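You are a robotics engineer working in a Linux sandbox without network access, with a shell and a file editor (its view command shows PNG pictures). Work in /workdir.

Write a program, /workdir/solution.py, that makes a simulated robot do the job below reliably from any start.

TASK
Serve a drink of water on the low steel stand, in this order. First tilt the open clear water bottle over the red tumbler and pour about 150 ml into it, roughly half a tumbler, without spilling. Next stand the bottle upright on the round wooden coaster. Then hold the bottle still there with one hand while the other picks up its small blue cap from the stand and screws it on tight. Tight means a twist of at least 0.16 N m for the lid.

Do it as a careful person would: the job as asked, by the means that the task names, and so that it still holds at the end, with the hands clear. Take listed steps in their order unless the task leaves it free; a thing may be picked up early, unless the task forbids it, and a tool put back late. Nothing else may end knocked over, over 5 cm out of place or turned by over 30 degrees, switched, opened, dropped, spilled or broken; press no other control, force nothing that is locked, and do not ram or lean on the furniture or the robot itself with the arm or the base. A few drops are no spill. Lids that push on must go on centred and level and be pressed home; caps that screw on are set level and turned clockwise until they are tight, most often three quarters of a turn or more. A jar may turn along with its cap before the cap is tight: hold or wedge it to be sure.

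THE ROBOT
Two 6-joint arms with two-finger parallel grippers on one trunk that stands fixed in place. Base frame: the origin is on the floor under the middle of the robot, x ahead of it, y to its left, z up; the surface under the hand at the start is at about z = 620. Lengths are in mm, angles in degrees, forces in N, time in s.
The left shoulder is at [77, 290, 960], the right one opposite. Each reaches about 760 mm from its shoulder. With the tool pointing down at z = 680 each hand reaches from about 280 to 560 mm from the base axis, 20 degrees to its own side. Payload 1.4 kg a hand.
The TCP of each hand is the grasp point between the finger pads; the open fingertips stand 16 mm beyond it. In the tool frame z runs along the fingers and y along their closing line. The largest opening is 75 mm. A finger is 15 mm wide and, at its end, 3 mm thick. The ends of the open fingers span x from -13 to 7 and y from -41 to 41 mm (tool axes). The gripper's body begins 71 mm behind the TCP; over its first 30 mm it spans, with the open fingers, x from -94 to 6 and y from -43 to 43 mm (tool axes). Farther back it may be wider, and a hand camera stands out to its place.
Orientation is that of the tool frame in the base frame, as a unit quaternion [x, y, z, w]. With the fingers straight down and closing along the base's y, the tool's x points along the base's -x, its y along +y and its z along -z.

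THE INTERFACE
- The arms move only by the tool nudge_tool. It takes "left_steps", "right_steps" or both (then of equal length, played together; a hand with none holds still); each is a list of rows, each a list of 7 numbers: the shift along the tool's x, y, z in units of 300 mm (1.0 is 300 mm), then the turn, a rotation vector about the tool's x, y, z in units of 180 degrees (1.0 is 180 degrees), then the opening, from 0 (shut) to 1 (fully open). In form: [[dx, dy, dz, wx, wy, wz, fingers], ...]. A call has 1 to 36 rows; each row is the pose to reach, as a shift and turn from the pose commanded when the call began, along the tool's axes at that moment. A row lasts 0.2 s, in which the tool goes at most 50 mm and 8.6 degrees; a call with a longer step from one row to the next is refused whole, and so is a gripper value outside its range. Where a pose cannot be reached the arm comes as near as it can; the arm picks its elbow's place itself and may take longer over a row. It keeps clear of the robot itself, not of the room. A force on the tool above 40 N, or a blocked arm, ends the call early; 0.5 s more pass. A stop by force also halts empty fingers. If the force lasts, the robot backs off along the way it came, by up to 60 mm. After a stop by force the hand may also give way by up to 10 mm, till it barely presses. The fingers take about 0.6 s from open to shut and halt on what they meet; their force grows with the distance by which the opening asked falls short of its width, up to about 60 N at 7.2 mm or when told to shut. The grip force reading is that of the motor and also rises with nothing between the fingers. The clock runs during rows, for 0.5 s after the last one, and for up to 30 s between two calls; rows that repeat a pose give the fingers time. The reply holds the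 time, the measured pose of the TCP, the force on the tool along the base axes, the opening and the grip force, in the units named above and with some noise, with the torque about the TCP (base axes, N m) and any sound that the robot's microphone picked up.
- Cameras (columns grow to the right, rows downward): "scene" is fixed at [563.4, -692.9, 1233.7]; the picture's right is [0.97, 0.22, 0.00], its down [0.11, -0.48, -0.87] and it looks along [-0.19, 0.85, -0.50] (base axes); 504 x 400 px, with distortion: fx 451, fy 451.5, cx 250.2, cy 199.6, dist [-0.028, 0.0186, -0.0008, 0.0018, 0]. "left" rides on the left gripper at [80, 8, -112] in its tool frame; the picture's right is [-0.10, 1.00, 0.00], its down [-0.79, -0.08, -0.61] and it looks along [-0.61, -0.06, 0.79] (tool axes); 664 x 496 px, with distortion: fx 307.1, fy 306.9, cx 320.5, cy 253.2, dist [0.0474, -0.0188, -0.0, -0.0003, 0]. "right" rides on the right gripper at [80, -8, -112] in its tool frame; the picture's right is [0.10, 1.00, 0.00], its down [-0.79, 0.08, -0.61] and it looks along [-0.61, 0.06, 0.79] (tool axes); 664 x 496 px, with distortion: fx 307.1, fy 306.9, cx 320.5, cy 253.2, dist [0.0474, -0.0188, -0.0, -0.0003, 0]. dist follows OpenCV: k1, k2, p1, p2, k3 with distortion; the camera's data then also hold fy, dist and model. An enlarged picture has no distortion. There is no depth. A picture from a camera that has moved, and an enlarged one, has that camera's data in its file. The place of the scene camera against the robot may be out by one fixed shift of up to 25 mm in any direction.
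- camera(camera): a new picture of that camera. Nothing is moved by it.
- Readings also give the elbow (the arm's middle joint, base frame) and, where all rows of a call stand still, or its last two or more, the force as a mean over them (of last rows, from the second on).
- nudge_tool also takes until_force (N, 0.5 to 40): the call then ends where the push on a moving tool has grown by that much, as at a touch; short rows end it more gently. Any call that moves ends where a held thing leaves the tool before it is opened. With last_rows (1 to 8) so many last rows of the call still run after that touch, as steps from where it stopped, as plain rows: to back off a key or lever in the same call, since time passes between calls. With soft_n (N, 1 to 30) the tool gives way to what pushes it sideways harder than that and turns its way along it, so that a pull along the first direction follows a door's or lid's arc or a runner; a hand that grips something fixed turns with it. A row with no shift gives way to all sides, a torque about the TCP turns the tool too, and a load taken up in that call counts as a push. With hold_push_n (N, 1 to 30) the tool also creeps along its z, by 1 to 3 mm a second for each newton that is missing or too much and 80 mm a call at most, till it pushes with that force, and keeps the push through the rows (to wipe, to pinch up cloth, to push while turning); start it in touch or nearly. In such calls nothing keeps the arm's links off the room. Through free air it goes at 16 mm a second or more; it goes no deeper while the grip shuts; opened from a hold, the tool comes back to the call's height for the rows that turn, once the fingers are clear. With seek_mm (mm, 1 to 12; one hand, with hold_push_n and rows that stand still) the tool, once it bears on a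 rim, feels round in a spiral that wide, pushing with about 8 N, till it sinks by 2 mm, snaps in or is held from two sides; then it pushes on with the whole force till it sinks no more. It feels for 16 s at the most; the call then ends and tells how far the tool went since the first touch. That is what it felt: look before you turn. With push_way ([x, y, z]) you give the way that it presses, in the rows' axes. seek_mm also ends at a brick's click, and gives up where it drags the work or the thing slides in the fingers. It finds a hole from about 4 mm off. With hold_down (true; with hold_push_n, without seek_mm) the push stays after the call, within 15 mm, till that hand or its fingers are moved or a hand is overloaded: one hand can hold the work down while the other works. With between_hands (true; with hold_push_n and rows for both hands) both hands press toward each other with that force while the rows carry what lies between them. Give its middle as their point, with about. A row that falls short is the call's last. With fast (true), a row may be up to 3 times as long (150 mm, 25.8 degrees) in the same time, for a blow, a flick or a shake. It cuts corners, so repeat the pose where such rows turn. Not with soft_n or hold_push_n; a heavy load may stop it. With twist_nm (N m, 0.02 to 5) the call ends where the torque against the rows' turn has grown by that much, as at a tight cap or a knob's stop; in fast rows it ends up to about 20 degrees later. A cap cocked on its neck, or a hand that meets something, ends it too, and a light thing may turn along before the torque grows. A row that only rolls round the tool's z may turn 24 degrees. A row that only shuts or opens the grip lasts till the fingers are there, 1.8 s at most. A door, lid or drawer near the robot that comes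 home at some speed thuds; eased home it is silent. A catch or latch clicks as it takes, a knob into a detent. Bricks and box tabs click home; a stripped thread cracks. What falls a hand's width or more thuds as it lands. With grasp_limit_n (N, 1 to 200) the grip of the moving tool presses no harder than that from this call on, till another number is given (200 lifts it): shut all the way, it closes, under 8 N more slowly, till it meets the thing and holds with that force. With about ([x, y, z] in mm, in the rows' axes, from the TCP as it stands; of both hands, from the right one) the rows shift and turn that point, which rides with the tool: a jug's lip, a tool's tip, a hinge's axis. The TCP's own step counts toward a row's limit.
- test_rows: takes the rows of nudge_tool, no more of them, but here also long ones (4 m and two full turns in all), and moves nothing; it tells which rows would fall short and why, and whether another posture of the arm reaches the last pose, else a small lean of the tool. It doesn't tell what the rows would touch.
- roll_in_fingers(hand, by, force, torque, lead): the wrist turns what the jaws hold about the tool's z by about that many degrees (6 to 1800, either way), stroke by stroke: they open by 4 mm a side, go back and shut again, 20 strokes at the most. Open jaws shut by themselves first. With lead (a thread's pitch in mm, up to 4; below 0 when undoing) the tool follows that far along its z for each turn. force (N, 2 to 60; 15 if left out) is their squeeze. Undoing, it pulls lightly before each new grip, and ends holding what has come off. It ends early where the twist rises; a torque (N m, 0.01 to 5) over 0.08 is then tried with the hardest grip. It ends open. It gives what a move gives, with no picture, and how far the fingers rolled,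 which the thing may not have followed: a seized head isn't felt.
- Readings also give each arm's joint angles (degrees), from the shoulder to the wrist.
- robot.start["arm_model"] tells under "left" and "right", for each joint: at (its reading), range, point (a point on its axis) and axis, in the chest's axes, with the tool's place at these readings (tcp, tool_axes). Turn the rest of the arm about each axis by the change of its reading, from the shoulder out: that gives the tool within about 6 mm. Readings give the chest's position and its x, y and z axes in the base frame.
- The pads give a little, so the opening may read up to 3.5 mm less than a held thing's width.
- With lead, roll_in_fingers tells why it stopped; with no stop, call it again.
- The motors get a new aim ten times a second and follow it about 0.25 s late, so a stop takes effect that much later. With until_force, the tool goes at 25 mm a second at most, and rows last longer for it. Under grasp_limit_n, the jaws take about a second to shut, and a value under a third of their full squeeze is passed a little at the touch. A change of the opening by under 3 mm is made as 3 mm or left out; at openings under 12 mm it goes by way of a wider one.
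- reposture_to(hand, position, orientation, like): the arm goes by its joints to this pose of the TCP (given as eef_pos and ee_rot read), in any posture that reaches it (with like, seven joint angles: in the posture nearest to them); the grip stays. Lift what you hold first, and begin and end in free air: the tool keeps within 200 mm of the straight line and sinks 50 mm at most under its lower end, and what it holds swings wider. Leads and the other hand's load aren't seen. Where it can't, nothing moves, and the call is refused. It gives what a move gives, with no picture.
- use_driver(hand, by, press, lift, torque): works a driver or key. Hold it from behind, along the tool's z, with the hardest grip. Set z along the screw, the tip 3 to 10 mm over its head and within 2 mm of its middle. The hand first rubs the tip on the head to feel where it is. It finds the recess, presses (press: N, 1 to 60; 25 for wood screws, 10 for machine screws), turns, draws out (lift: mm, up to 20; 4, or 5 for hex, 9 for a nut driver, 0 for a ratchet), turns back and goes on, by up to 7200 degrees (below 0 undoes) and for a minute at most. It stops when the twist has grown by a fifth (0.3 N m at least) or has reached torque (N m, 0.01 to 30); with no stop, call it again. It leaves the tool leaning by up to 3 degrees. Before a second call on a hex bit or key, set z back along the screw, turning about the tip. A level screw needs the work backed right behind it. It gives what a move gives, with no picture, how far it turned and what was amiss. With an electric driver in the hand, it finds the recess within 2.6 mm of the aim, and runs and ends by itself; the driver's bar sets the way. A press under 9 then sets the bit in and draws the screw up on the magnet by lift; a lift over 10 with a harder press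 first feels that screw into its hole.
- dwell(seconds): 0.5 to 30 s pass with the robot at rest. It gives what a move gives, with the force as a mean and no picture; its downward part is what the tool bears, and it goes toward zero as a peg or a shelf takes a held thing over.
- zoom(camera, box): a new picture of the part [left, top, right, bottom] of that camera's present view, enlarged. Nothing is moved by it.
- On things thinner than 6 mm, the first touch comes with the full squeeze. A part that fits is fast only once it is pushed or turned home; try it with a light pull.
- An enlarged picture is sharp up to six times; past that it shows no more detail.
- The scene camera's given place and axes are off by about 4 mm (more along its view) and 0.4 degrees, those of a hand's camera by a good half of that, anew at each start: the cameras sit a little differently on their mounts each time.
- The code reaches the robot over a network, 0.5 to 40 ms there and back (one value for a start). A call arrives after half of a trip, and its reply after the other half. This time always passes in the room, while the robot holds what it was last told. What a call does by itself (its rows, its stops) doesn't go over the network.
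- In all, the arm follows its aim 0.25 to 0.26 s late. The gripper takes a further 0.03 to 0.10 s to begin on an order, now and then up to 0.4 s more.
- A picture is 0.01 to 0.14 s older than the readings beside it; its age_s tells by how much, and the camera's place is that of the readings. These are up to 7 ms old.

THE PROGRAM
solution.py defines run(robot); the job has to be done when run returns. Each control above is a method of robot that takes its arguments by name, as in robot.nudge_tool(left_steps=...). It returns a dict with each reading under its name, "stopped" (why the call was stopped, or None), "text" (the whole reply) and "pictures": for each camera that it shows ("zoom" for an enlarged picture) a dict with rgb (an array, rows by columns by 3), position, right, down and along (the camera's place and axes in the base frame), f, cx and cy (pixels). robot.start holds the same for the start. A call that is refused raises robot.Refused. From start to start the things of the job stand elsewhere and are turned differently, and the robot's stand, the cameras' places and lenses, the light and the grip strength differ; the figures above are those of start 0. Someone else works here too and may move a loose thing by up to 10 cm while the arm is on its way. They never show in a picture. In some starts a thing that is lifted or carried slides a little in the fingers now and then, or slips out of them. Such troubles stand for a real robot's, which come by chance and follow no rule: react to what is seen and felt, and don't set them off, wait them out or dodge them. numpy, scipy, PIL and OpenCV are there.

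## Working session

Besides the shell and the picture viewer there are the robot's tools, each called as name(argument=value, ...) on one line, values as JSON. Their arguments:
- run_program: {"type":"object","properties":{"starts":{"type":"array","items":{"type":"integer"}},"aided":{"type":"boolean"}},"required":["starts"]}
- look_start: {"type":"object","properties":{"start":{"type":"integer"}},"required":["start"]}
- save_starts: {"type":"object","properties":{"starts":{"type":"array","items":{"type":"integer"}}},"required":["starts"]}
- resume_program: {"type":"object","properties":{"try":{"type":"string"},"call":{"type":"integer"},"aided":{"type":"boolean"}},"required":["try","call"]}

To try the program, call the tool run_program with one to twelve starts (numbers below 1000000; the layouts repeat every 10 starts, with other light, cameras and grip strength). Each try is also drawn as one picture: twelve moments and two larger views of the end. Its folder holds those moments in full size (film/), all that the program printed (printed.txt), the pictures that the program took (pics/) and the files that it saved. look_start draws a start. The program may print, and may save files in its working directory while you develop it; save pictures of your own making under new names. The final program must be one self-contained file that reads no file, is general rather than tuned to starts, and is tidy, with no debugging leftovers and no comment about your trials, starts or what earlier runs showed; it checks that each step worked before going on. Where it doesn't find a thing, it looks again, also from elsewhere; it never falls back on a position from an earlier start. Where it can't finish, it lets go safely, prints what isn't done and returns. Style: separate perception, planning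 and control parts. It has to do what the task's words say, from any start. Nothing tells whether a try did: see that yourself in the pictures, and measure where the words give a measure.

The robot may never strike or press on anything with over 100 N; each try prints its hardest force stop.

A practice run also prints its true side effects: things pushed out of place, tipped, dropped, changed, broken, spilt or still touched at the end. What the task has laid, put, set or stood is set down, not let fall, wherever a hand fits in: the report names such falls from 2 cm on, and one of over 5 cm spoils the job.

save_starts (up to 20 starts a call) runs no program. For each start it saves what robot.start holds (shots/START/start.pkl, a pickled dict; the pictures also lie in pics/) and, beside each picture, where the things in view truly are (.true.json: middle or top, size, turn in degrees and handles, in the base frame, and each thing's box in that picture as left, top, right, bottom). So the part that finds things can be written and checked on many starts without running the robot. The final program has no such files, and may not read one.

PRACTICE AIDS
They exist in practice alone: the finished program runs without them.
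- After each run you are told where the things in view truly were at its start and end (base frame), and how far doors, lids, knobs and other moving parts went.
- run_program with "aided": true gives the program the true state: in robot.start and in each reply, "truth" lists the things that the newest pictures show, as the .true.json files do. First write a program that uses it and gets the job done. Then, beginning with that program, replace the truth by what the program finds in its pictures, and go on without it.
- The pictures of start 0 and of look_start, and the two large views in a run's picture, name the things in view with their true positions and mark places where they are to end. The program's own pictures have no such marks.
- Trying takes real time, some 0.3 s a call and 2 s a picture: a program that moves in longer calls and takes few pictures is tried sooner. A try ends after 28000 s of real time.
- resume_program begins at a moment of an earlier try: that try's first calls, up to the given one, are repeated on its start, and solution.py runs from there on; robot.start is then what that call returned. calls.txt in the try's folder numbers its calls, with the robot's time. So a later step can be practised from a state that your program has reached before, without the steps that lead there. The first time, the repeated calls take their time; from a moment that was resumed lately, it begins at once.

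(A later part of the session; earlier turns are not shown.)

View /tmp/m_scene.png

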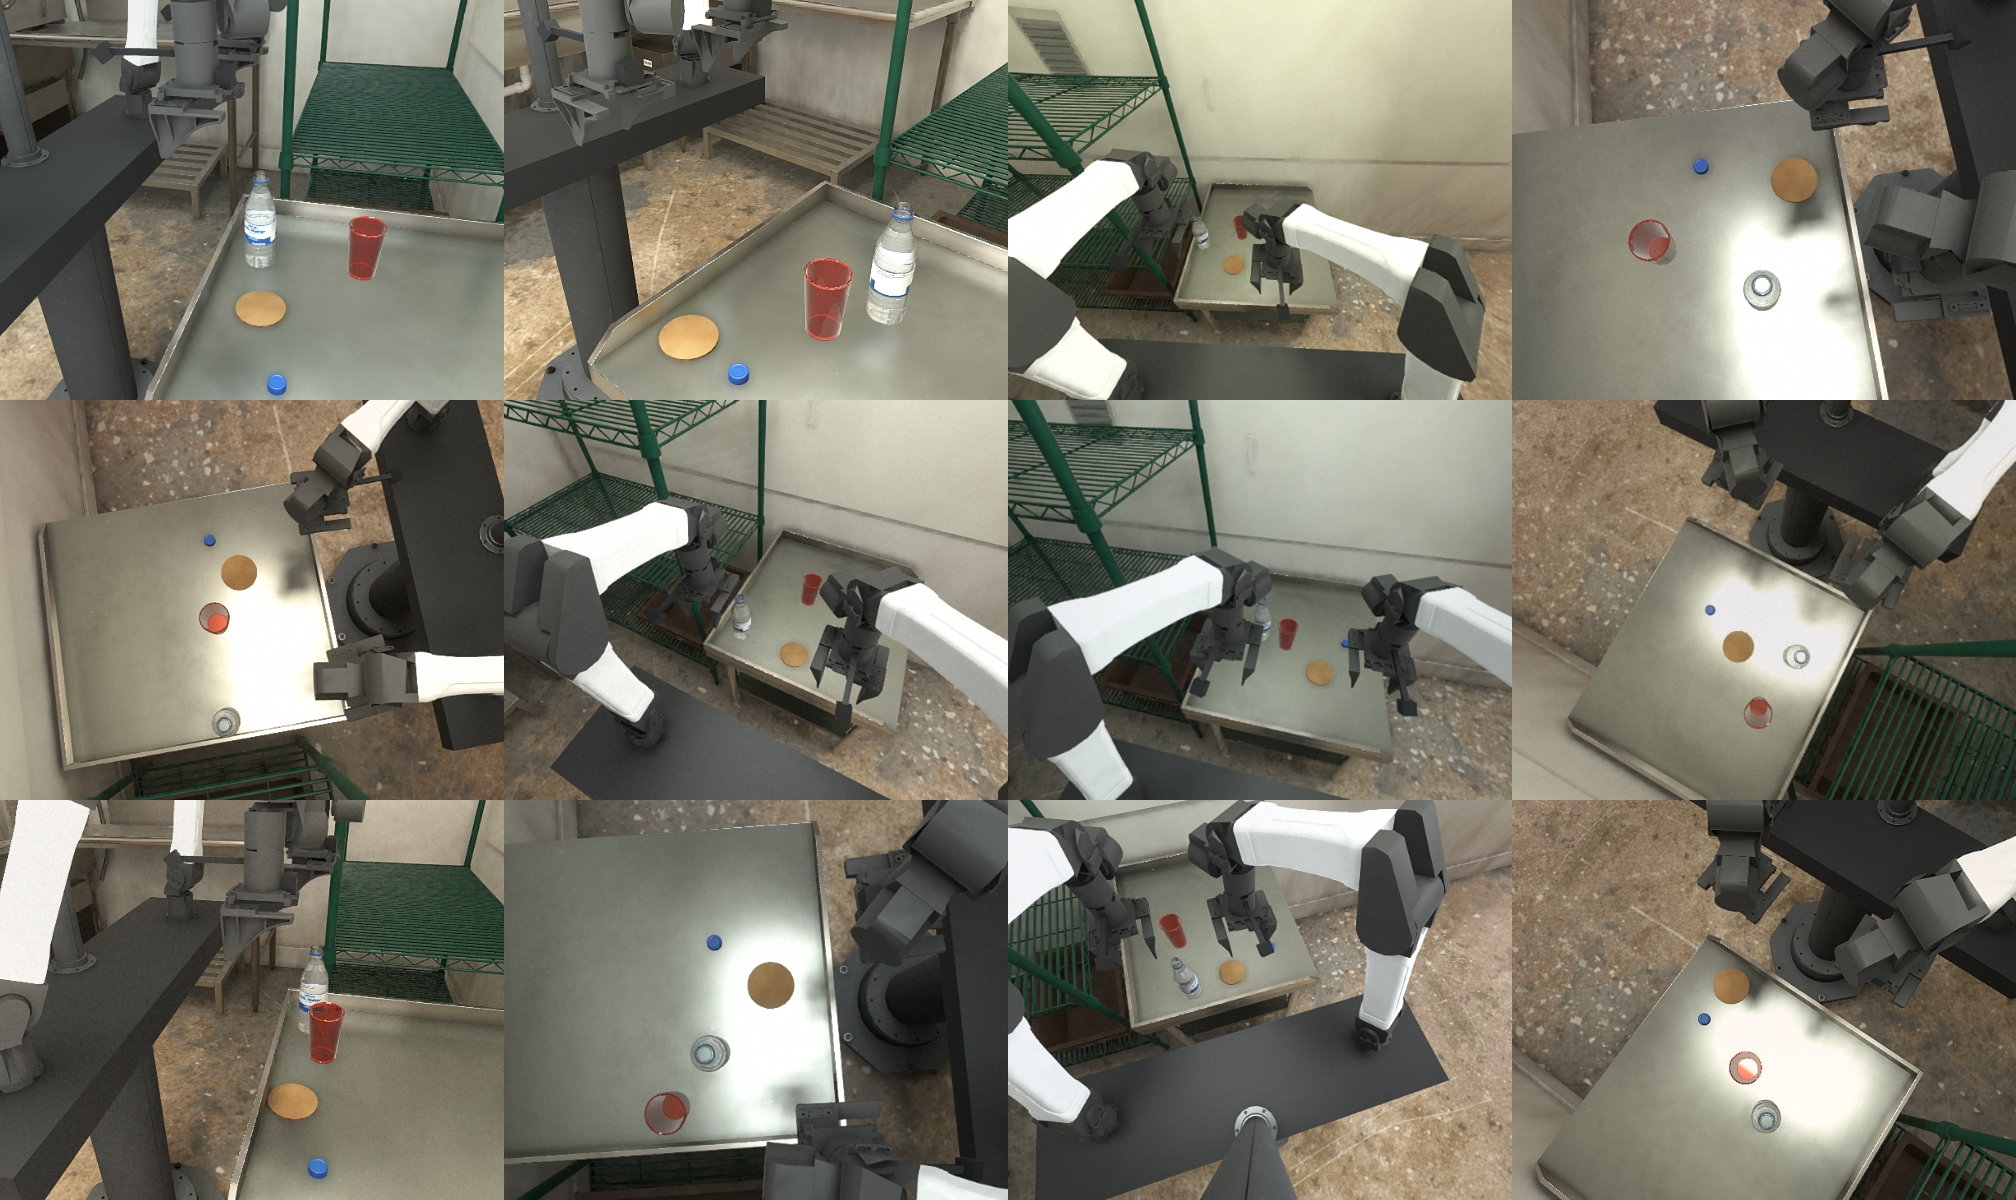

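View /tmp/m_left.png

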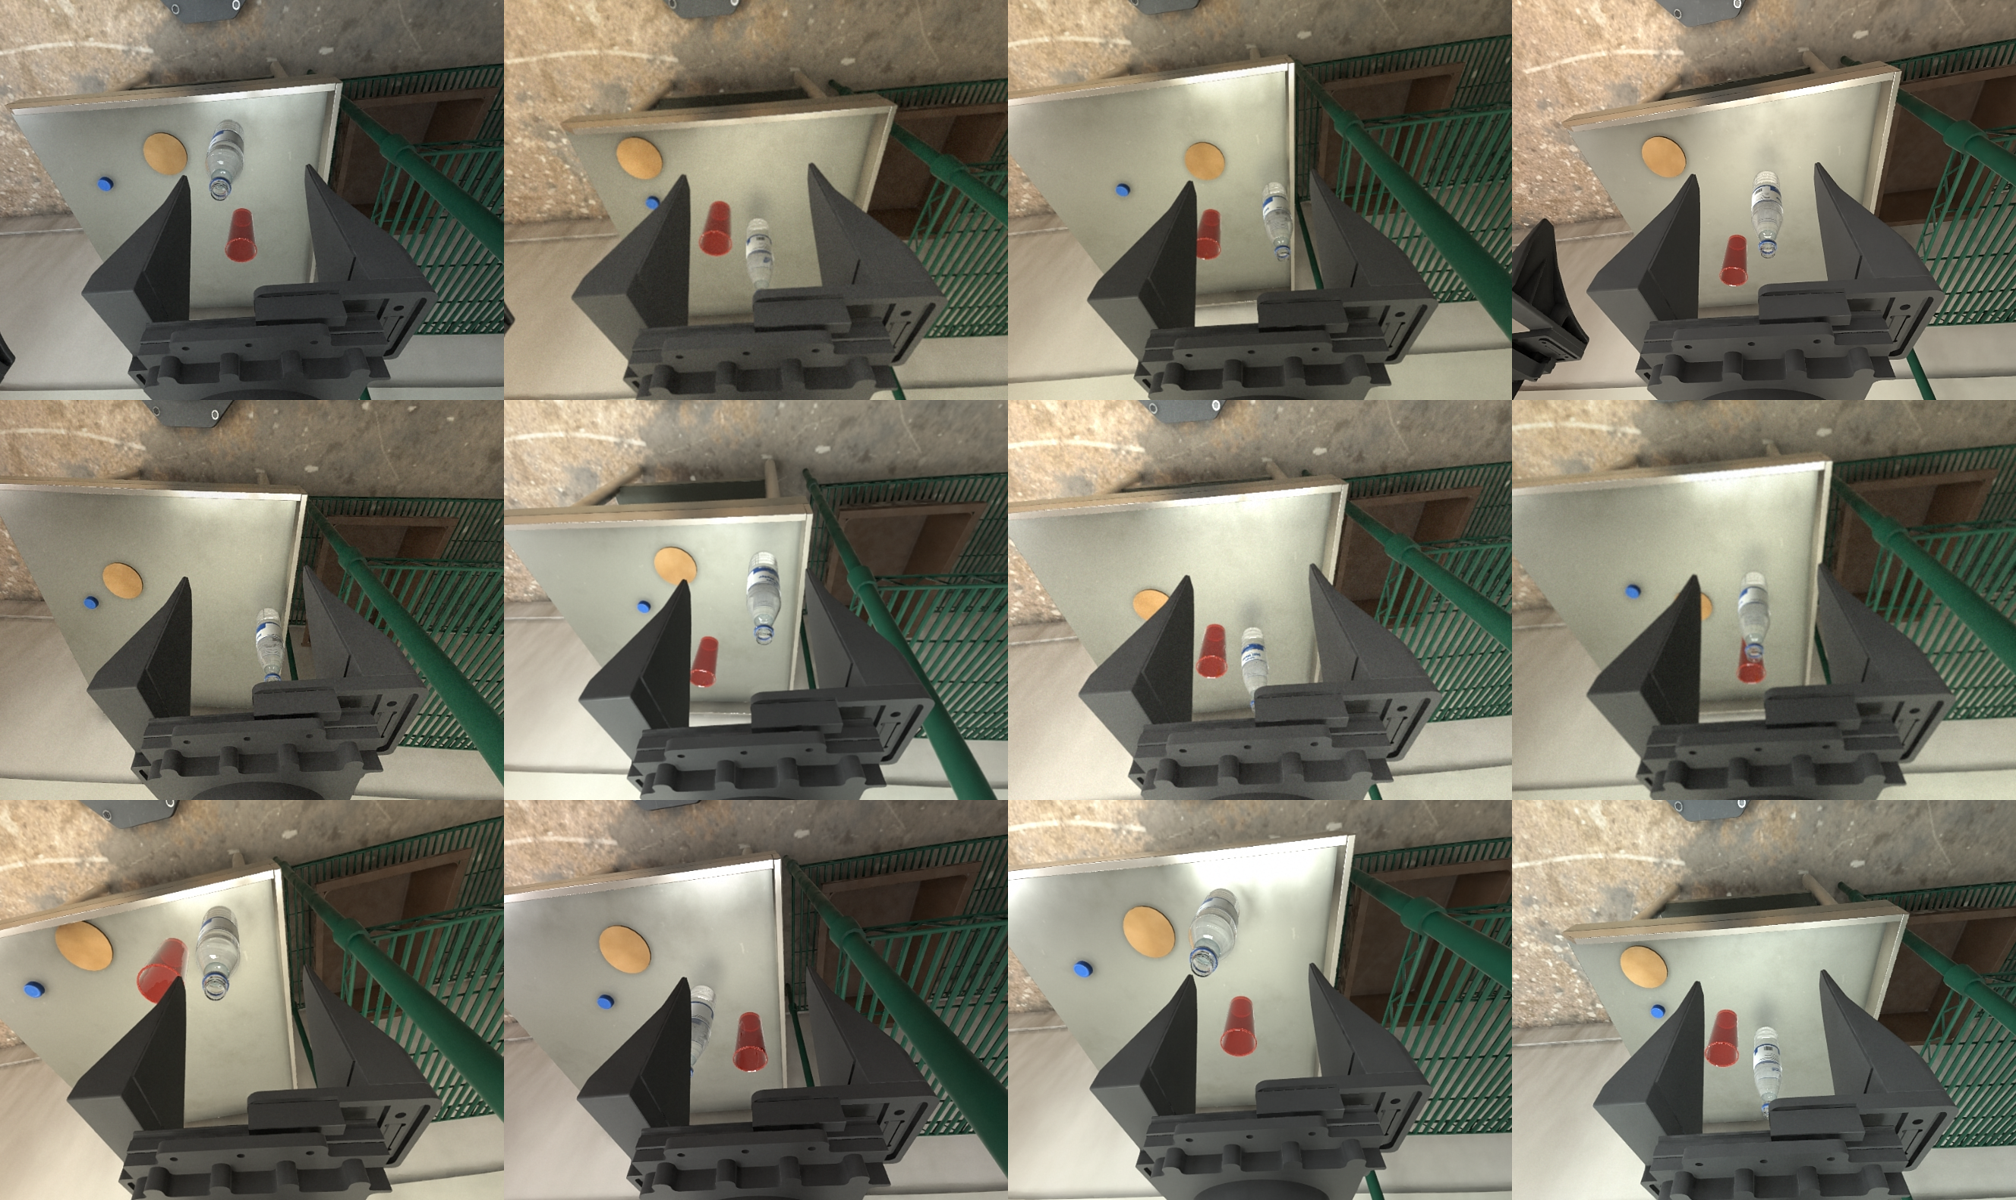

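```bash
mkdir -p /workdir/dev; cd /workdir; cat > dev/kin.py <<'EOF'
import numpy as np, pickle
from scipy.spatial.transform import Rotation as Rot
J=[0,1,3,4,5,6]
class Arm:
    def __init__(s,m,chest=(0,0,960)):
        s.at=np.array(m['at'])[J]; s.ax=np.array(m['axis'])[J]; s.ax/=np.linalg.norm(s.ax,axis=1)[:,None]
        s.pt=np.array(m['point'])[J]+chest; s.rng=np.array(m['range'])[J]
        s.tcp=np.array(m['tcp'])+chest; s.R0=Rot.from_matrix(np.array(m['tool_axes']).T).as_matrix()
    def fk(s,q,full=False):
        R=np.eye(3); t=np.zeros(3); P=[];A=[]
        for i in range(6):
            P.append(R@s.pt[i]+t); A.append(R@s.ax[i])
            Ri=Rot.from_rotvec(s.ax[i]*np.radians(q[i]-s.at[i])).as_matrix()
            t=R@(s.pt[i]-Ri@s.pt[i])+t; R=R@Ri
        p=R@s.tcp+t; Rt=R@s.R0
        return (p,Rt,np.array(P),np.array(A)) if full else (p,Rt)
    def ik(s,p,R,q0,it=60,margin=0):
        q=np.array(q0,float)
        for _ in range(it):
            pc,Rc,P,A=s.fk(q,True)
            e=np.r_[p-pc,200*Rot.from_matrix(R@Rc.T).as_rotvec()]
            if np.linalg.norm(e)<0.05: break
            Jm=np.vstack([np.cross(A,pc-P).T,200*A.T])
            dq=np.degrees(np.linalg.solve(Jm.T@Jm+25*np.eye(6),Jm.T@e))
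            dq*=min(1,20/np.abs(dq).max())
            q=np.clip(q+dq,s.rng[:,0]+margin,s.rng[:,1]-margin)
        return q,np.linalg.norm(e)
def load(s=0):
    d=pickle.load(open(f'/workdir/shots/{s}/start.pkl','rb'))
    return {h:Arm(d['arm_model'][h]) for h in ('left','right')}
def side(yaw,pitch,roll=0):
    y,p=np.radians([yaw,pitch])
    z=np.array([np.cos(y)*np.cos(p),np.sin(y)*np.cos(p),-np.sin(p)])
    yy=np.array([-np.sin(y),np.cos(y),0]); x=np.cross(yy,z)
    return np.c_[x,yy,z]@Rot.from_euler('z',roll,degrees=True).as_matrix()
EOF
python3 -c "
import sys; sys.path.insert(0,'dev')
from kin import *
np.set_printoptions(precision=1,suppress=True,linewidth=200)
A=load()
for h in A:
  p,R,P,Ax=A[h].fk([0,0,90,0,90,0],True); print(h,p,R.round(2),P,Ax.round(2),sep='\n')
a=A['left']
for xy in [(407,92),(665,140),(607,301),(516,154),(489,311),(681,161),(393,237),(440,-56),(453,-114),(557,-75),(606,47),(383,-23),(747,146),(701,43),(430,133)]:
  yaw0=np.degrees(np.arctan2(xy[1]-300,xy[0]-60))
  print(xy,round(yaw0),round(np.hypot(xy[1]-300,xy[0]-60)))
  for pitch in (0,15,30,45):
    q,e=a.ik(np.r_[xy,725],side(yaw0,pitch),[-yaw0,50,80,-30,90,0])
    print('   ',pitch,q,round(e,1))
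"

```

```text
left
[ 565.3  299.9 1240. ]
[[ 0.  0.  1.]
 [ 0.  1. -0.]
 [-1.  0.  0.]]
[[  60.   300.   919.1]
 [  80.   299.9  960. ]
 [  80.   300.  1224. ]
 [ 325.   300.  1284. ]
 [ 399.   300.  1323.5]
 [ 434.3  300.  1283.9]]
[[ 0.  0. -1.]
 [ 0.  1.  0.]
 [ 0.  1. -0.]
 [ 0.  1.  0.]
 [-0.  0.  1.]
 [-1.  0. -0.]]
right
[ 565.3 -300.  1240. ]
[[-0.  0.  1.]
 [-0.  1. -0.]
 [-1. -0. -0.]]
[[  60.  -300.   919.1]
 [  79.9 -300.   960. ]
 [  80.  -300.  1224.1]
 [ 325.  -300.  1284. ]
 [ 398.9 -300.  1323.5]
 [ 434.3 -300.  1284. ]]
[[ 0.  0.  1.]
 [ 0.  1.  0.]
 [ 0.  1. -0.]
 [ 0.  1.  0.]
 [ 0. -0. -1.]
 [ 1. -0. -0.]]
(407, 92) -31 405
    0 [ 30.9  68.7 173.8 -88.   90.    0. ] 354.8
    15 [ 30.9  63.7 149.7 -88.   90.   -0. ] 111.8
    30 [ 30.9  48.3 145.1 -73.5  90.   -0. ] 0.0
    45 [ 30.9  38.9 136.4 -40.3  90.   -0. ] 0.0
(665, 140) -15 626
    0 [ 14.8  81.6  87.8 -79.3  90.    0. ] 0.0
    15 [ 14.8  71.6  89.9 -56.5  90.   -0. ] 0.0
    30 [ 14.8  67.   82.3 -29.3  90.   -0. ] 0.0
    45 [14.8 69.8 63.6  1.6 90.  -0. ] 0.0
(607, 301) 0 547
    0 [ -0.1  76.6 111.1 -88.   90.    0. ] 53.5
    15 [ -0.1  64.7 113.5 -73.2  90.   -0. ] 0.0
    30 [ -0.1  56.7 108.6 -45.3  90.   -0. ] 0.0
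    45 [ -0.1  55.1  95.8 -15.9  90.   -0. ] 0.0
(516, 154) -18 479
    0 [ 17.7  74.4 134.4 -88.   90.    0. ] 169.9
    15 [ 17.7  62.5 130.4 -87.9  90.   -0. ] 0.0
    30 [ 17.7  51.  127.2 -58.2  90.   -0. ] 0.0
    45 [ 17.7  46.2 116.7 -27.9  90.   -0. ] 0.0
(489, 311) 1 429
    0 [ -1.5  71.7 159.2 -88.   90.    0. ] 290.8
    15 [ -1.5  63.  142.6 -88.   90.   -0. ] 69.0
    30 [ -1.5  48.7 139.4 -68.1  90.   -0. ] 0.0
    45 [ -1.5  41.1 130.1 -36.2  90.   -0. ] 0.0
(681, 161) -13 636
    0 [ 12.6  82.6  84.2 -76.8  90.    0. ] 0.0
    15 [ 12.6  73.   86.2 -54.2  90.   -0. ] 0.0
    30 [ 12.6  68.7  78.1 -26.9  90.   -0. ] 0.0
    45 [12.6 72.6 57.7  4.7 90.  -0. ] 0.0
(393, 237) -11 339
    0 [ 10.7  87.4 175.  -88.   90.    0. ] 437.1
    15 [ 10.7  65.5 175.  -88.   90.   -0. ] 259.9
    30 [ 10.7  51.4 159.3 -88.   90.   -0. ] 15.0
    45 [ 10.7  34.9 152.2 -52.1  90.   -0. ] 0.0
(440, -56) -43 521
    0 [ 43.1  75.7 119.3 -88.   90.    0. ] 93.2
    15 [ 43.1  63.4 120.3 -78.7  90.   -0. ] 0.0
    30 [ 43.1  54.1 116.1 -50.2  90.   -0. ] 0.0
    45 [ 43.1  51.4 104.3 -20.7  90.   -0. ] 0.0
(453, -114) -46 571
    0 [ 46.5  77.7 104.1 -88.   90.    0. ] 21.2
    15 [ 46.5  66.3 106.9 -68.3  90.   -0. ] 0.0
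    30 [ 46.5  59.3 101.4 -40.7  90.   -0. ] 0.0
    45 [ 46.5  58.9  87.4 -11.2  90.   -0. ] 0.0
(557, -75) -37 623
    0 [ 37.   81.3  88.8 -80.1  90.    0. ] 0.0
    15 [ 37.   71.3  91.  -57.2  90.   -0. ] 0.0
    30 [ 37.   66.4  83.6 -30.   90.   -0. ] 0.0
    45 [37.  69.1 65.3  0.7 90.  -0. ] 0.0
(606, 47) -25 602
    0 [ 24.8  79.6  95.2 -84.8  90.    0. ] 0.0
    15 [ 24.8  69.   97.7 -61.7  90.   -0. ] 0.0
    30 [ 24.8  63.3  91.2 -34.5  90.   -0. ] 0.0
    45 [24.9 64.5 75.  -4.5 90.  -0. ] 0.0
(383, -23) -45 457
    0 [ 45.   73.6 144.3 -88.   90.    0. ] 219.5
    15 [ 45.   62.5 135.5 -88.   90.   -0. ] 27.9
    30 [ 45.   49.7 132.8 -62.5  90.   -0. ] 0.0
    45 [ 45.   43.8 122.8 -31.6  90.   -0. ] 0.0
(747, 146) -13 704
    0 [ 12.6  93.1  55.1 -58.2  90.    0. ] 0.0
    15 [ 12.6  85.   56.2 -36.2  90.   -0. ] 0.0
    30 [12.6 86.4 39.  -5.4 90.  -0. ] 0.0
    45 [12.6 97.6  5.7 31.1 90.  -0. ] 30.9
(701, 43) -22 691
    0 [ 21.8  90.3  62.2 -62.5  90.    0. ] 0.0
    15 [ 21.8  81.9  63.5 -40.4  90.   -0. ] 0.0
    30 [ 21.8  81.2  50.1 -11.3  90.   -0. ] 0.0
    45 [21.8 96.7  7.7 30.3 90.  -0. ] 19.0
(430, 133) -24 406
    0 [ 24.3  68.9 173.  -88.   90.    0. ] 351.4
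    15 [ 24.3  63.6 149.2 -88.   90.   -0. ] 109.2
    30 [ 24.3  48.3 144.8 -73.1  90.   -0. ] 0.0
    45 [ 24.3  39.  136.  -40.1  90.   -0. ] 0.0
```

```bash
cd /workdir; cat > solution.py <<'EOF'
import os, sys, time
import numpy as np
def run(robot):
    print(os.getcwd(), os.path.exists('/workdir/dev/kin.py'), [m for m in dir(robot) if not m.startswith('_')])
    print(robot.start.get('truth'))
    t=time.time()
    r=robot.zoom(camera='scene', box=[200,160,320,280]); print(r['text']); print({k:(v if k!='rgb' else v.shape) for k,v in r['pictures']['zoom'].items()})
    r=robot.zoom(camera='scene', box=[320,200,410,290])
    r=robot.zoom(camera='left', box=[240,140,350,250]); print({k:(v if k!='rgb' else v.shape) for k,v in r['pictures']['zoom'].items()})
    r=robot.zoom(camera='left', box=[0,0,664,496]); print({k:(v if k!='rgb' else v.shape) for k,v in r['pictures']['zoom'].items()})
    print(time.time()-t)
    r=robot.nudge_tool(left_steps=[[0,0,0.05,0,0,0,1]]); print(r['text']); print(r.keys(), r['pictures'].keys()); print(time.time()-t)
    r=robot.dwell(seconds=1); print(r['text']); print(time.time()-t)
    r=robot.test_rows(left_steps=[[0,0,0.5,0,0.4,0,1],[0,0,2.5,0,0.4,0,1]]); print(r['text']); print(r.keys())
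    r=robot.camera(camera='right'); print(r['text']); print(r.keys())
EOF
```

```text
(no output)
```

run_program(starts=[0], aided=true)

```text
start 0: the program ran to its end; ended at 2 s after 8 calls; force stops 0; side effects: none; picture: runs/002_start0/film.png
truly, at the start (base frame, mm): water bottle middle [407.0, 92.0, 726.0], turned -17.0 degrees; tumbler middle [622.0, 100.0, 678.0], turned -149.0 degrees; coaster middle [440.0, -56.0, 622.0], turned -19.0 degrees; lid middle [500.0, -220.0, 626.0], turned 0.0 degrees
truly, at the end (base frame, mm): water bottle middle [407.0, 92.0, 726.0], turned -17.0 degrees; tumbler middle [622.0, 100.0, 678.0], turned -149.0 degrees; coaster middle [440.0, -56.0, 622.0], turned -19.0 degrees; lid middle [500.0, -220.0, 626.0], turned 0.0 degrees
: array([ 0.7885, -0.0714,  0.6108]), 'along': array([ 0.6075, -0.0642, -0.7917]), 'f': 314.8, 'cx': 319.4, 'cy': 254.0, 'age_s': 0.1, 'rgb': (498, 664, 3)}
2.7798333168029785
time_s: 0.9
left_eef_pos: [304.2, 137.8, 977.5]
left_ee_rot: [-0.001, 1.0, -0.004, -0.002]
left_ft_force: [3.2, -1.1, 2.1]
left_torque: [0.01, 0.05, 0.03]
left_grip_width: 75.1
left_gripper_force: 0.0
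left_joint angles: [29.1, 12.7, 0.0, 91.0, 76.2, 89.5, 29.3]
left_elbow: [127.8, 262.2, 1218.0]
right_eef_pos: [316.4, -103.2, 975.9]
right_ee_rot: [-0.001, 1.0, 0.003, -0.001]
right_ft_force: [-0.5, -0.2, 0.7]
right_torque: [0.0, 0.02, 0.03]
right_grip_width: 75.1
right_gripper_force: 0.0
right_joint angles: [33.1, 19.2, 0.0, 83.1, 77.7, 89.7, 33.0]
right_elbow: [148.9, -242.2, 1208.9]
left joints allow a turn about the tool's z of: [150.0, -90.0]
chest position: [-0.2, 0.0, 960.1]
chest axes: [[1.0, 0.0, 0.0], [0.0, 1.0, 0.0], [0.0, 0.0, 1.0]]
dict_keys(['stopped', 'text', 'time_s', 'left_eef_pos', 'left_ee_rot', 'left_ft_force', 'left_torque', 'left_grip_width', 'left_gripper_force', 'left_joint angles', 'left_elbow', 'right_eef_pos', 'right_ee_rot', 'right_ft_force', 'right_torque', 'right_grip_width', 'right_gripper_force', 'right_joint angles', 'right_elbow', "left joints allow a turn about the tool's z of", 'chest position', 'chest axes', 'truth', 'pictures']) dict_keys([])
4.509717702865601
time_s: 2.4
left_eef_pos: [304.0, 137.6, 977.4]
left_ee_rot: [-0.001, 1.0, -0.003, -0.002]
left_ft_force: [1.3, -1.0, 1.9]
left_mean force: [2.18, -0.91, 1.46]
left_torque: [0.02, 0.03, -0.02]
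left_grip_width: 75.1
left_gripper_force: 0.1
left_joint angles: [29.2, 12.7, 0.0, 91.0, 76.2, 89.5, 29.3]
left_elbow: [127.8, 262.2, 1218.0]
right_eef_pos: [316.4, -103.2, 975.9]
right_ee_rot: [-0.001, 1.0, 0.003, -0.001]
right_ft_force: [-0.2, -0.2, 0.6]
right_mean force: [0.03, -0.18, 0.28]
right_torque: [-0.03, -0.01, 0.03]
right_grip_width: 75.1
right_gripper_force: 0.1
right_joint angles: [33.1, 19.2, 0.0, 83.1, 77.7, 89.7, 33.0]
right_elbow: [148.9, -242.2, 1208.9]
chest position: [-0.2, 0.0, 960.1]
chest axes: [[1.0, 0.0, 0.0], [0.0, 1.0, 0.0], [0.0, 0.0, 1.0]]
8.000754594802856
left hand would fall short: row 1, 2 (row 1: joint 4 at its end (1 is at the shoulder); short by 93.0 mm and 45.0 degrees; no clear posture reaches the last pose from here)
dict_keys(['stopped', 'text', 'left hand would fall short', 'truth', 'pictures'])
taken
dict_keys(['stopped', 'text', 'taken', 'truth', 'pictures'])
```

```bash
cd /workdir; ls -R runs | head -60; cut -c1-700 runs/002_start0/printed.txt | head -12; cat runs/002_start0/calls.txt
```

```text
runs:
002_start0

runs/002_start0:
calls.txt
film
film.png
pics
printed.txt
solution.py

runs/002_start0/film:
00_0s.png
01_0s.png
02_0s.png
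03_0s.png
04_0s.png
05_0s.png
06_2s.png
07_2s.png
08_2s.png
09_2s.png
10_2s.png
11_2s.png

runs/002_start0/pics:
000_left.json
000_left.png
000_right.json
000_right.png
000_scene.json
000_scene.png
001_zoom.json
001_zoom.png
002_zoom.json
002_zoom.png
003_zoom.json
003_zoom.png
004_zoom.json
004_zoom.png
008_right.json
008_right.png
/workdir/runs/002_start0 True ['Refused', 'start']
[{'name': 'water bottle', 'centre': [407.0, 92.0, 726.0], 'size': [64.0, 64.0, 213.0], 'yaw': -17.0, 'tilt': 0, 'foot_top_z': [620.0, 833.0]}, {'name': 'tumbler', 'centre': [622.0, 100.0, 678.0], 'size': [70.0, 72.0, 115.0], 'yaw': -149.0, 'tilt': 0, 'foot_top_z': [620.0, 735.0]}, {'name': 'coaster', 'centre': [440.0, -56.0, 622.0], 'size': [96.0, 96.0, 5.0], 'yaw': -19.0, 'tilt': 0, 'foot_top_z': [620.0, 625.0]}, {'name': 'lid', 'centre': [500.0, -220.0, 626.0], 'size': [32.0, 32.0, 13.0], 'yaw': 0.0, 'tilt': 0, 'foot_top_z': [620.0, 633.0]}]
3.29 times; it has an f, cx and cy of its own
{'position': array([ 563.4, -692.9, 1233.7]), 'right': array([0.9748, 0.2232, 0.    ]), 'down': array([ 0.1106, -0.4832, -0.8685]), 'along': array([-0.1939,  0.8466, -0.4957]), 'f': 1485.9, 'cx': 219.8, 'cy': 130.3, 'age_s': 0.113, 'rgb': (396, 504, 3)}
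{'position': array([ 225.2,  145.7, 1103. ]), 'right': array([ 0.0958,  0.9953, -0.0073]), 'down': array([ 0.7885, -0.0714,  0.6108]), 'along': array([ 0.6075, -0.0643, -0.7917]), 'f': 1398.6, 'cx': 447.4, 'cy': 512.3, 'age_s': 0.103, 'rgb': (498, 664, 3)}
{'position': array([ 225.2,  145.7, 1103. ]), 'right': array([ 0.0958,  0.9953, -0.0073]), 'down': array([ 0.7885, -0.0714,  0.6108]), 'along': array([ 0.6075, -0.0642, -0.7917]), 'f': 314.8, 'cx': 319.4, 'cy': 254.0, 'age_s': 0.1, 'rgb': (498, 664, 3)}
2.7798333168029785
time_s: 0.9
left_eef_pos: [304.2, 137.8, 977.5]
left_ee_rot: [-0.001, 1.0, -0.004, -0.002]
left_ft_force: [3.2, -1.1, 2.1]
left_torque: [0.01, 0.05, 0.03]
1 0.1 s zoom
2 0.1 s zoom
3 0.1 s zoom
4 0.1 s zoom
5 0.9 s nudge_tool
6 2.4 s dwell
7 2.4 s test_rows
8 2.4 s camera
```

```bash
cd /workdir; cat > dev/mont.py <<'EOF'
import sys
from PIL import Image, ImageDraw
# usage: mont.py out cols width files...
out,cols,w=sys.argv[1],int(sys.argv[2]),int(sys.argv[3]); fs=sys.argv[4:]
h=int(w*0.76); rows=(len(fs)+cols-1)//cols
M=Image.new('RGB',(w*cols,h*rows))
for i,f in enumerate(fs):
    im=Image.open(f).convert('RGB'); s=min(w/im.width,h/im.height); im=im.resize((int(im.width*s),int(im.height*s)),Image.LANCZOS)
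    ImageDraw.Draw(im).text((3,3),'/'.join(f.split('/')[-3::2]),fill=(255,255,0))
    M.paste(im,((i%cols)*w,(i//cols)*h))
M.save(out)
EOF
python3 dev/mont.py /tmp/m.png 3 600 runs/002_start0/pics/00[123]_zoom.png
```

```text
(no output)
```

View /tmp/m.png

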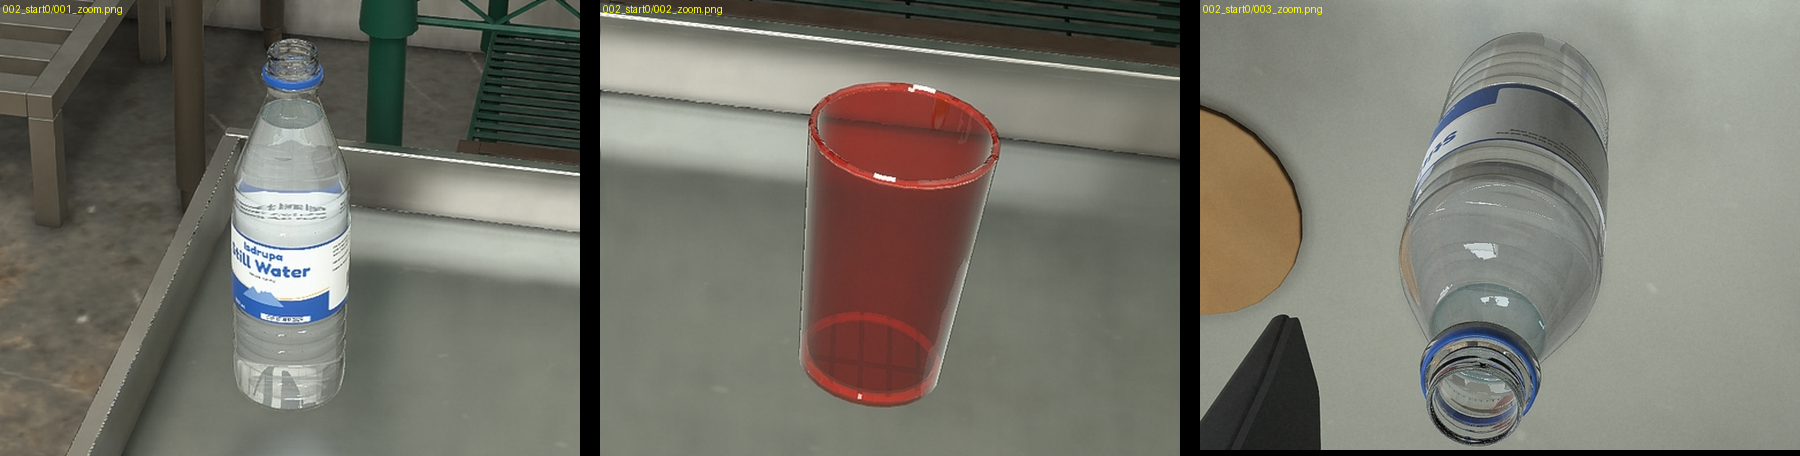

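```bash
cd /workdir; cat > dev/chk.py <<'EOF'
import json,pickle,numpy as np,cv2
from scipy.optimize import least_squares
from scipy.spatial.transform import Rotation as Rot
np.set_printoptions(precision=1,suppress=True,linewidth=200)
def proj(p,P,dR=np.zeros(3),dt=np.zeros(3)):
    R=np.array([p['right'],p['down'],p['along']])@Rot.from_rotvec(dR).as_matrix().T
    K=np.array([[p['f'],0,p['cx']],[0,p.get('fy',p['f']),p['cy']],[0,0,1]])
    X=(P-p['position']-dt)@R.T
    return cv2.projectPoints(X,np.zeros(3),np.zeros(3),K,np.array(p.get('dist',np.zeros(5)),float))[0][:,0]
a=np.linspace(0,2*np.pi,60)
def circ(c,r,z): return np.c_[c[0]+r*np.cos(a),c[1]+r*np.sin(a),z+0*a]
prof={'water bottle':[(28,622),(32,632),(32,755),(16.5,815),(13,833)],'tumbler':[(27,620),(35.5,735)],'coaster':[(48,620),(48,625)],'lid':[(16,620),(16,633)]}
for s in range(20):
    d=pickle.load(open(f'shots/{s}/start.pkl','rb'))
    for c in ['scene','left','right']:
        p=d['pictures'][c]
        T=[t for t in json.load(open(f'shots/{s}/pics/000_{c}.true.json'))['things'] if 'box' in t]
        out=[]
        for t in T:
            uv=proj(p,np.vstack([circ(t['centre'],r,z) for r,z in prof[t['name']]]))
            out.append((t['name'][:3],np.r_[uv.min(0),uv.max(0)]-t['box']))
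        if s<8: print(s,c,*[f'{n}{e}' for n,e in out])
EOF
python3 dev/chk.py
```

```text
0 scene wat[ 1.7  2.2  0.7 -0.6] tum[-0.2  2.3 -2.3  0.9] coa[ 1.6  0.8  0.7 -0. ] lid[ 0.7 -0.7  1.1 -0.3]
0 left wat[-1.2 -4.3 -0.8 -2.5] tum[ 1.5 -4.9  0.4 -5.8] coa[-2.9 -3.8 -1.6 -3. ] lid[-2.2 -1.5 -0.7 -0.8]
0 right wat[4.5 7.  4.8 5.7] coa[3.2 3.4 3.3 3.3] lid[1.7 1.9 2.8 3.6]
1 scene wat[4.5 9.7 5.4 9.5] tum[ 3.9 11.6  2.5 11.1] coa[ 3.  11.   3.1 12.4] lid[ 2.7 11.1  3.9 13.2]
1 left wat[10.5 -3.4 11.   9. ] tum[10.6 -2.8  8.1 -5.2] coa[12.6  0.1 10.9 -1. ] lid[12.3 -2.5 11.4 -2.3]
1 right tum[-9.2  0.2 30.1  4.9] coa[-7.5 -0.7 -7.6  0. ] lid[-8.5 -1.1 -8.2  0.7]
2 scene wat[ 0.5 -0.3 -0.9 -2.1] tum[-0.2 -0.2 -0.6 -1.5] coa[-0.5 -1.  -0.8 -1.5]
2 left wat[1.6 2.1 0.8 1.5] tum[-8.  -0.  -1.1 -1.4] coa[ 1.9 -2.4  3.1 -0.9] lid[-0.1 -5.4  1.5 -3. ]
2 right wat[-12.8  -0.7 -12.2  -6.5] tum[-8.2 -0.8  2.6 -3.1] coa[-8.2 -1.1 -9.6  1.1] lid[-8.3 -1.6 -7.5 -0.3]
3 scene wat[-5.5  6.9 -5.7  6.2] tum[-2.2  9.  -4.7  5.5] coa[-4.8  7.  -5.5  6.9] lid[-5.   7.6 -4.9  7.1]
3 left wat[-13.6   2.5 -12.9   1.3] tum[-17.1   0.1 -18.1  -0.6] coa[-17.3  -5.4 -14.7  -3.5]
3 right wat[-18.6  -9.1 -27.5 -14.3] tum[-14.9 -11.1 -10.2 -14.7] coa[-19.1 -10.8 -18.8  -9.9] lid[-16.7  -9.4 -16.2  -8.3]
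4 scene wat[ 2.5 -5.2  3.  -6.5] tum[ 4.6 -2.9  2.  -4.9] coa[ 2.5 -4.   1.5 -4.5] lid[ 3.1 -3.9  2.3 -4. ]
4 left wat[ 12.2 -20.2  17.8 -10.6] coa[ 9.9  2.   9.6 -0.6] lid[16.2  5.  16.1  5.1]
4 right wat[-4.9 20.  -5.  19.8] tum[-2.4 18.  25.3 16. ] coa[-2.7 15.3 -3.2 15.7] lid[-4.2 13.8 -4.2 15.2]
5 scene wat[-0.   2.4 -0.4  1.2] tum[-0.4  3.1 -0.4  2.4] coa[-0.7  2.5 -1.   3.1]
5 left wat[-1.4 13.3 -0.7 10.2] tum[ 0.9 17.9  1.4 19.1] coa[-3.5 17.5 -2.6 17.6]
5 right wat[-26.8  -6.  -38.3 -15. ] tum[-17.7  -4.7  -0.5  -2.1] coa[-23.7  -3.8 -24.2  -3.8]
6 scene wat[-3.5 -0.1 -4.5 -2.2] tum[-4.2 -0.4 -5.9 -1.4] coa[-5.8 -0.9 -6.3 -1.5]
6 left wat[19.4 -3.  18.3 -4.1] tum[20.9 -6.1 17.9 -8.2] coa[25.3 -5.7 29.9 -3.8]
6 right wat[ -7.4  17.1  42.  107.3] tum[ 6.6  8.5 59.  61.5] coa[ 4.6 15.5  4.1 15.2]
7 scene wat[-5.9  1.4 -6.4  1.1] tum[-4.7  1.4 -5.7 -0.8] coa[-4.4  1.5 -4.9  0.3]
7 left wat[1.6 6.6 2.  4.5] tum[ 5.1 -1.3  4.   4.7] coa[2.9 2.1 2.8 7.2]
7 right wat[ -6.4 -10.2   7.1  37.3] coa[ -1.6 -13.   -1.  -12.9]
```

```bash
cd /workdir; cat > dev/lib.py <<'EOF'
import numpy as np, time, sys
from scipy.spatial.transform import Rotation as Rot
sys.path.insert(0,'/workdir/dev')
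from kin import Arm, side, J
np.set_printoptions(precision=1,suppress=True,linewidth=200)
AM=None
class Bot:
    def __init__(s,robot):
        s.r=robot; s.last=robot.start
        import pickle
        m=robot.start.get('arm_model') or pickle.load(open('/workdir/shots/0/start.pkl','rb'))['arm_model']
        s.arm={h:Arm(m[h]) for h in ('left','right')}
        if 'left_eef_pos' not in s.last: s.last=robot.dwell(seconds=0.5)
        s.grip={h:(1.0 if s.last[h+'_gripper_force']<5 else 0.0) for h in ('left','right')}
    def pose(s,h): return np.array(s.last[h+'_eef_pos']),Rot.from_quat(s.last[h+'_ee_rot']).as_matrix()
    def q(s,h): return np.array(s.last[h+'_joint angles'])[J]
    def truth(s):
        return {t['name']:t for t in s.last.get('truth',[])}
    def rows(s,h,poses,grip=None,**kw):
        p0,R0=s.pose(h)
        if grip is not None: s.grip[h]=grip
        rows=[[*(R0.T@(p-p0)/300),*(Rot.from_matrix(R0.T@R).as_rotvec()/np.pi),s.grip[h]] for p,R in poses]
        rows=[[float(x) for x in r] for r in rows]
        s.last=s.r.nudge_tool(**{h+'_steps':rows},**kw)
        if s.last['stopped']: print('STOP',s.last['stopped'])
        return s.last
    def line(s,h,p,R,step=30,turn=6,**kw):
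        p0,R0=s.pose(h); w=Rot.from_matrix(R@R0.T).as_rotvec()
        n=int(max(1,np.ceil(np.linalg.norm(p-p0)/step),np.ceil(np.degrees(np.linalg.norm(w))/turn)))
        assert n<=36,n
        return s.rows(h,[(p0+(p-p0)*k/n,Rot.from_rotvec(w*k/n).as_matrix()@R0) for k in range(1,n+1)],**kw)
    def err(s,h,p,R):
        p0,R0=s.pose(h); return p0-p,np.degrees(Rot.from_matrix(R0@R.T).as_rotvec())
    def go(s,h,p,R,n=2,**kw):
        p=np.array(p,float)
        for i in range(n):
            s.line(h,p,R,**kw); print('  go',h,p,*s.err(h,p,R),'F',s.last[h+'_ft_force'],s.last[h+'_torque'],'q',s.q(h),'t',s.last['time_s'])
    def joint(s,h,p,R,**kw):
        a=s.arm[h]; q0=s.q(h); q1,e=a.ik(np.array(p,float),R,q0); print('ik',q1,e)
        n=2
        while True:
            P=[a.fk(q0+(q1-q0)*k/n) for k in range(n+1)]
            if max(np.linalg.norm(P[i+1][0]-P[i][0]) for i in range(n))<35 and max(np.degrees(Rot.from_matrix(P[i+1][1]@P[i][1].T).magnitude()) for i in range(n))<7: break
            n+=1
        s.rows(h,P[1:],**kw); s.go(h,p,R,n=1)
    def fingers(s,h,g,n=4,**kw):
        s.rows(h,[s.pose(h)]*n,grip=g,**kw); print('fingers',h,s.last[h+'_grip_width'],s.last[h+'_gripper_force'])
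CAM={'left':(np.array([80,8,-112.]),np.array([[-0.10,1,0],[-0.79,-0.08,-0.61],[-0.61,-0.06,0.79]])),
     'right':(np.array([80,-8,-112.]),np.array([[0.10,1,0],[-0.79,0.08,-0.61],[-0.61,0.06,0.79]]))}
def zoom_at(b,c,P,half):
    """zoom on a base-frame point"""
    p0,R0=b.pose(c); t,Rc=CAM[c]; X=Rc@(R0.T@(np.array(P)-p0)-t)
    u,v=320.5+307*X[0]/X[2],253+307*X[1]/X[2]; hv=307*half/X[2]; hu=hv*4/3
    return b.r.zoom(camera=c,box=[int(max(0,u-hu)),int(max(0,v-hv)),int(min(664,u+hu)),int(min(496,v+hv))])
EOF
cat > solution.py <<'EOF'
import sys; sys.path.insert(0,'/workdir/dev')
from lib import *
def run(robot):
    b=Bot(robot); T=b.truth(); B=np.array(T['water bottle']['centre'])
    yaw=np.degrees(np.arctan2(B[1]-300,B[0]-60))
    R=side(yaw,35); G=np.r_[B[:2],725]
    b.joint('right',[420,-200,850],side(60,25))
    robot.camera(camera='right')
    b.joint('left',G-R[:,2]*70+[0,0,120],side(yaw,45))
    robot.camera(camera='left')
    b.go('left',G-R[:,2]*75,R,n=3)
    robot.camera(camera='left')
    robot.camera(camera='right')
    zoom_at(b,'right',G-R[:,2]*120,150)
    zoom_at(b,'right',G-R[:,2]*100,60)
    robot.camera(camera='scene')
    print(b.last['text'])
EOF
```

```text
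(no output)
```

run_program(starts=[0], aided=true)

```text
start 0: the program ran to its end; ended at 10 s after 14 calls; force stops 0; side effects: none; picture: runs/003_start0/film.png
truly, at the start (base frame, mm): water bottle middle [407.0, 92.0, 726.0], turned -17.0 degrees; tumbler middle [622.0, 100.0, 678.0], turned -149.0 degrees; coaster middle [440.0, -56.0, 622.0], turned -19.0 degrees; lid middle [500.0, -220.0, 626.0], turned 0.0 degrees
truly, at the end (base frame, mm): water bottle middle [407.0, 92.0, 726.0], turned -17.0 degrees; tumbler middle [622.0, 100.0, 678.0], turned -149.0 degrees; coaster middle [440.0, -56.0, 622.0], turned -19.0 degrees; lid middle [500.0, -220.0, 626.0], turned 0.0 degrees
ik [ -2.8  15.6 141.2 -21.2  36.3 -39.5] 7.561094458317667e-05
  go right [ 420. -200.  850.] [0.4 0.  0.9] [-0.3 -0.2  0.1] F [2.1, -0.2, -0.9] [0.01, 0.02, -0.01] q [ -2.7  15.3 141.2 -20.9  36.6 -39.7] t 4.5
ik [ 30.9  -5.1 141.7  -1.6  90.   -0. ] 0.00018484224308510158
  go left [357.8 121.5 885.2] [ 0.1  0.  -0.1] [ 0.2 -0.2  0. ] F [4.0, -1.7, 0.3] [0.04, 0.14, 0.02] q [ 31.   -5.1 141.8  -1.8  90.2  -0.1] t 7.4
  go left [354.3 123.6 768. ] [ 2.9 -3.1  2.9] [-0.7 -0.5 -0.7] F [-1.2, -1.1, 2.9] [0.06, 0.13, 0.04] q [ 30.7  28.  159.  -62.7  89.   -0.3] t 8.7
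  go left [354.3 123.6 768. ] [-2.1  0.8 -1. ] [ 0.2 -0.2 -0. ] F [0.3, 0.7, -4.1] [-0.08, -0.07, -0.06] q [ 31.1  28.5 160.  -63.6  90.2  -0.2] t 9.6
  go left [354.3 123.6 768. ] [-3.1  1.3 -2.9] [ 0.5  0.5 -0.3] F [-1.8, 1.7, -4.0] [-0.05, -0.09, -0.05] q [ 31.   28.5 159.8 -62.6  89.8  -0.2] t 10.3
time_s: 10.3
left_eef_pos: [351.2, 124.9, 765.1]
left_ee_rot: [0.24, 0.857, -0.122, 0.44]
left_ft_force: [-1.8, 1.7, -4.0]
left_torque: [-0.05, -0.09, -0.05]
left_grip_width: 75.1
left_gripper_force: 0.1
left_joint angles: [31.0, 28.5, 0.0, 159.8, -62.6, 89.8, -0.2]
left_elbow: [185.0, 225.1, 1192.2]
right_eef_pos: [420.2, -200.0, 850.9]
right_ee_rot: [-0.424, 0.73, 0.265, 0.465]
right_ft_force: [2.4, 1.0, -0.8]
right_torque: [0.01, 0.02, 0.0]
right_grip_width: 75.1
right_gripper_force: 0.1
right_joint angles: [-2.7, 15.2, 0.0, 141.2, -20.9, 36.6, -39.7]
right_elbow: [148.9, -303.9, 1215.1]
left joints allow a turn about the tool's z of: [90.0, -110.0]
chest position: [-0.2, 0.0, 960.1]
chest axes: [[1.0, 0.0, 0.0], [0.0, 1.0, 0.0], [0.0, 0.0, 1.0]]
```

```bash
cd /workdir; ls runs/003_start0/pics/*.png; python3 dev/mont.py /tmp/m.png 3 660 $(ls runs/003_start0/pics/*.png | tail -6)
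```

```text
runs/003_start0/pics/000_left.png
runs/003_start0/pics/000_right.png
runs/003_start0/pics/000_scene.png
runs/003_start0/pics/003_right.png
runs/003_start0/pics/007_left.png
runs/003_start0/pics/011_left.png
runs/003_start0/pics/012_right.png
runs/003_start0/pics/013_zoom.png
runs/003_start0/pics/014_zoom.png
runs/003_start0/pics/015_scene.png
```

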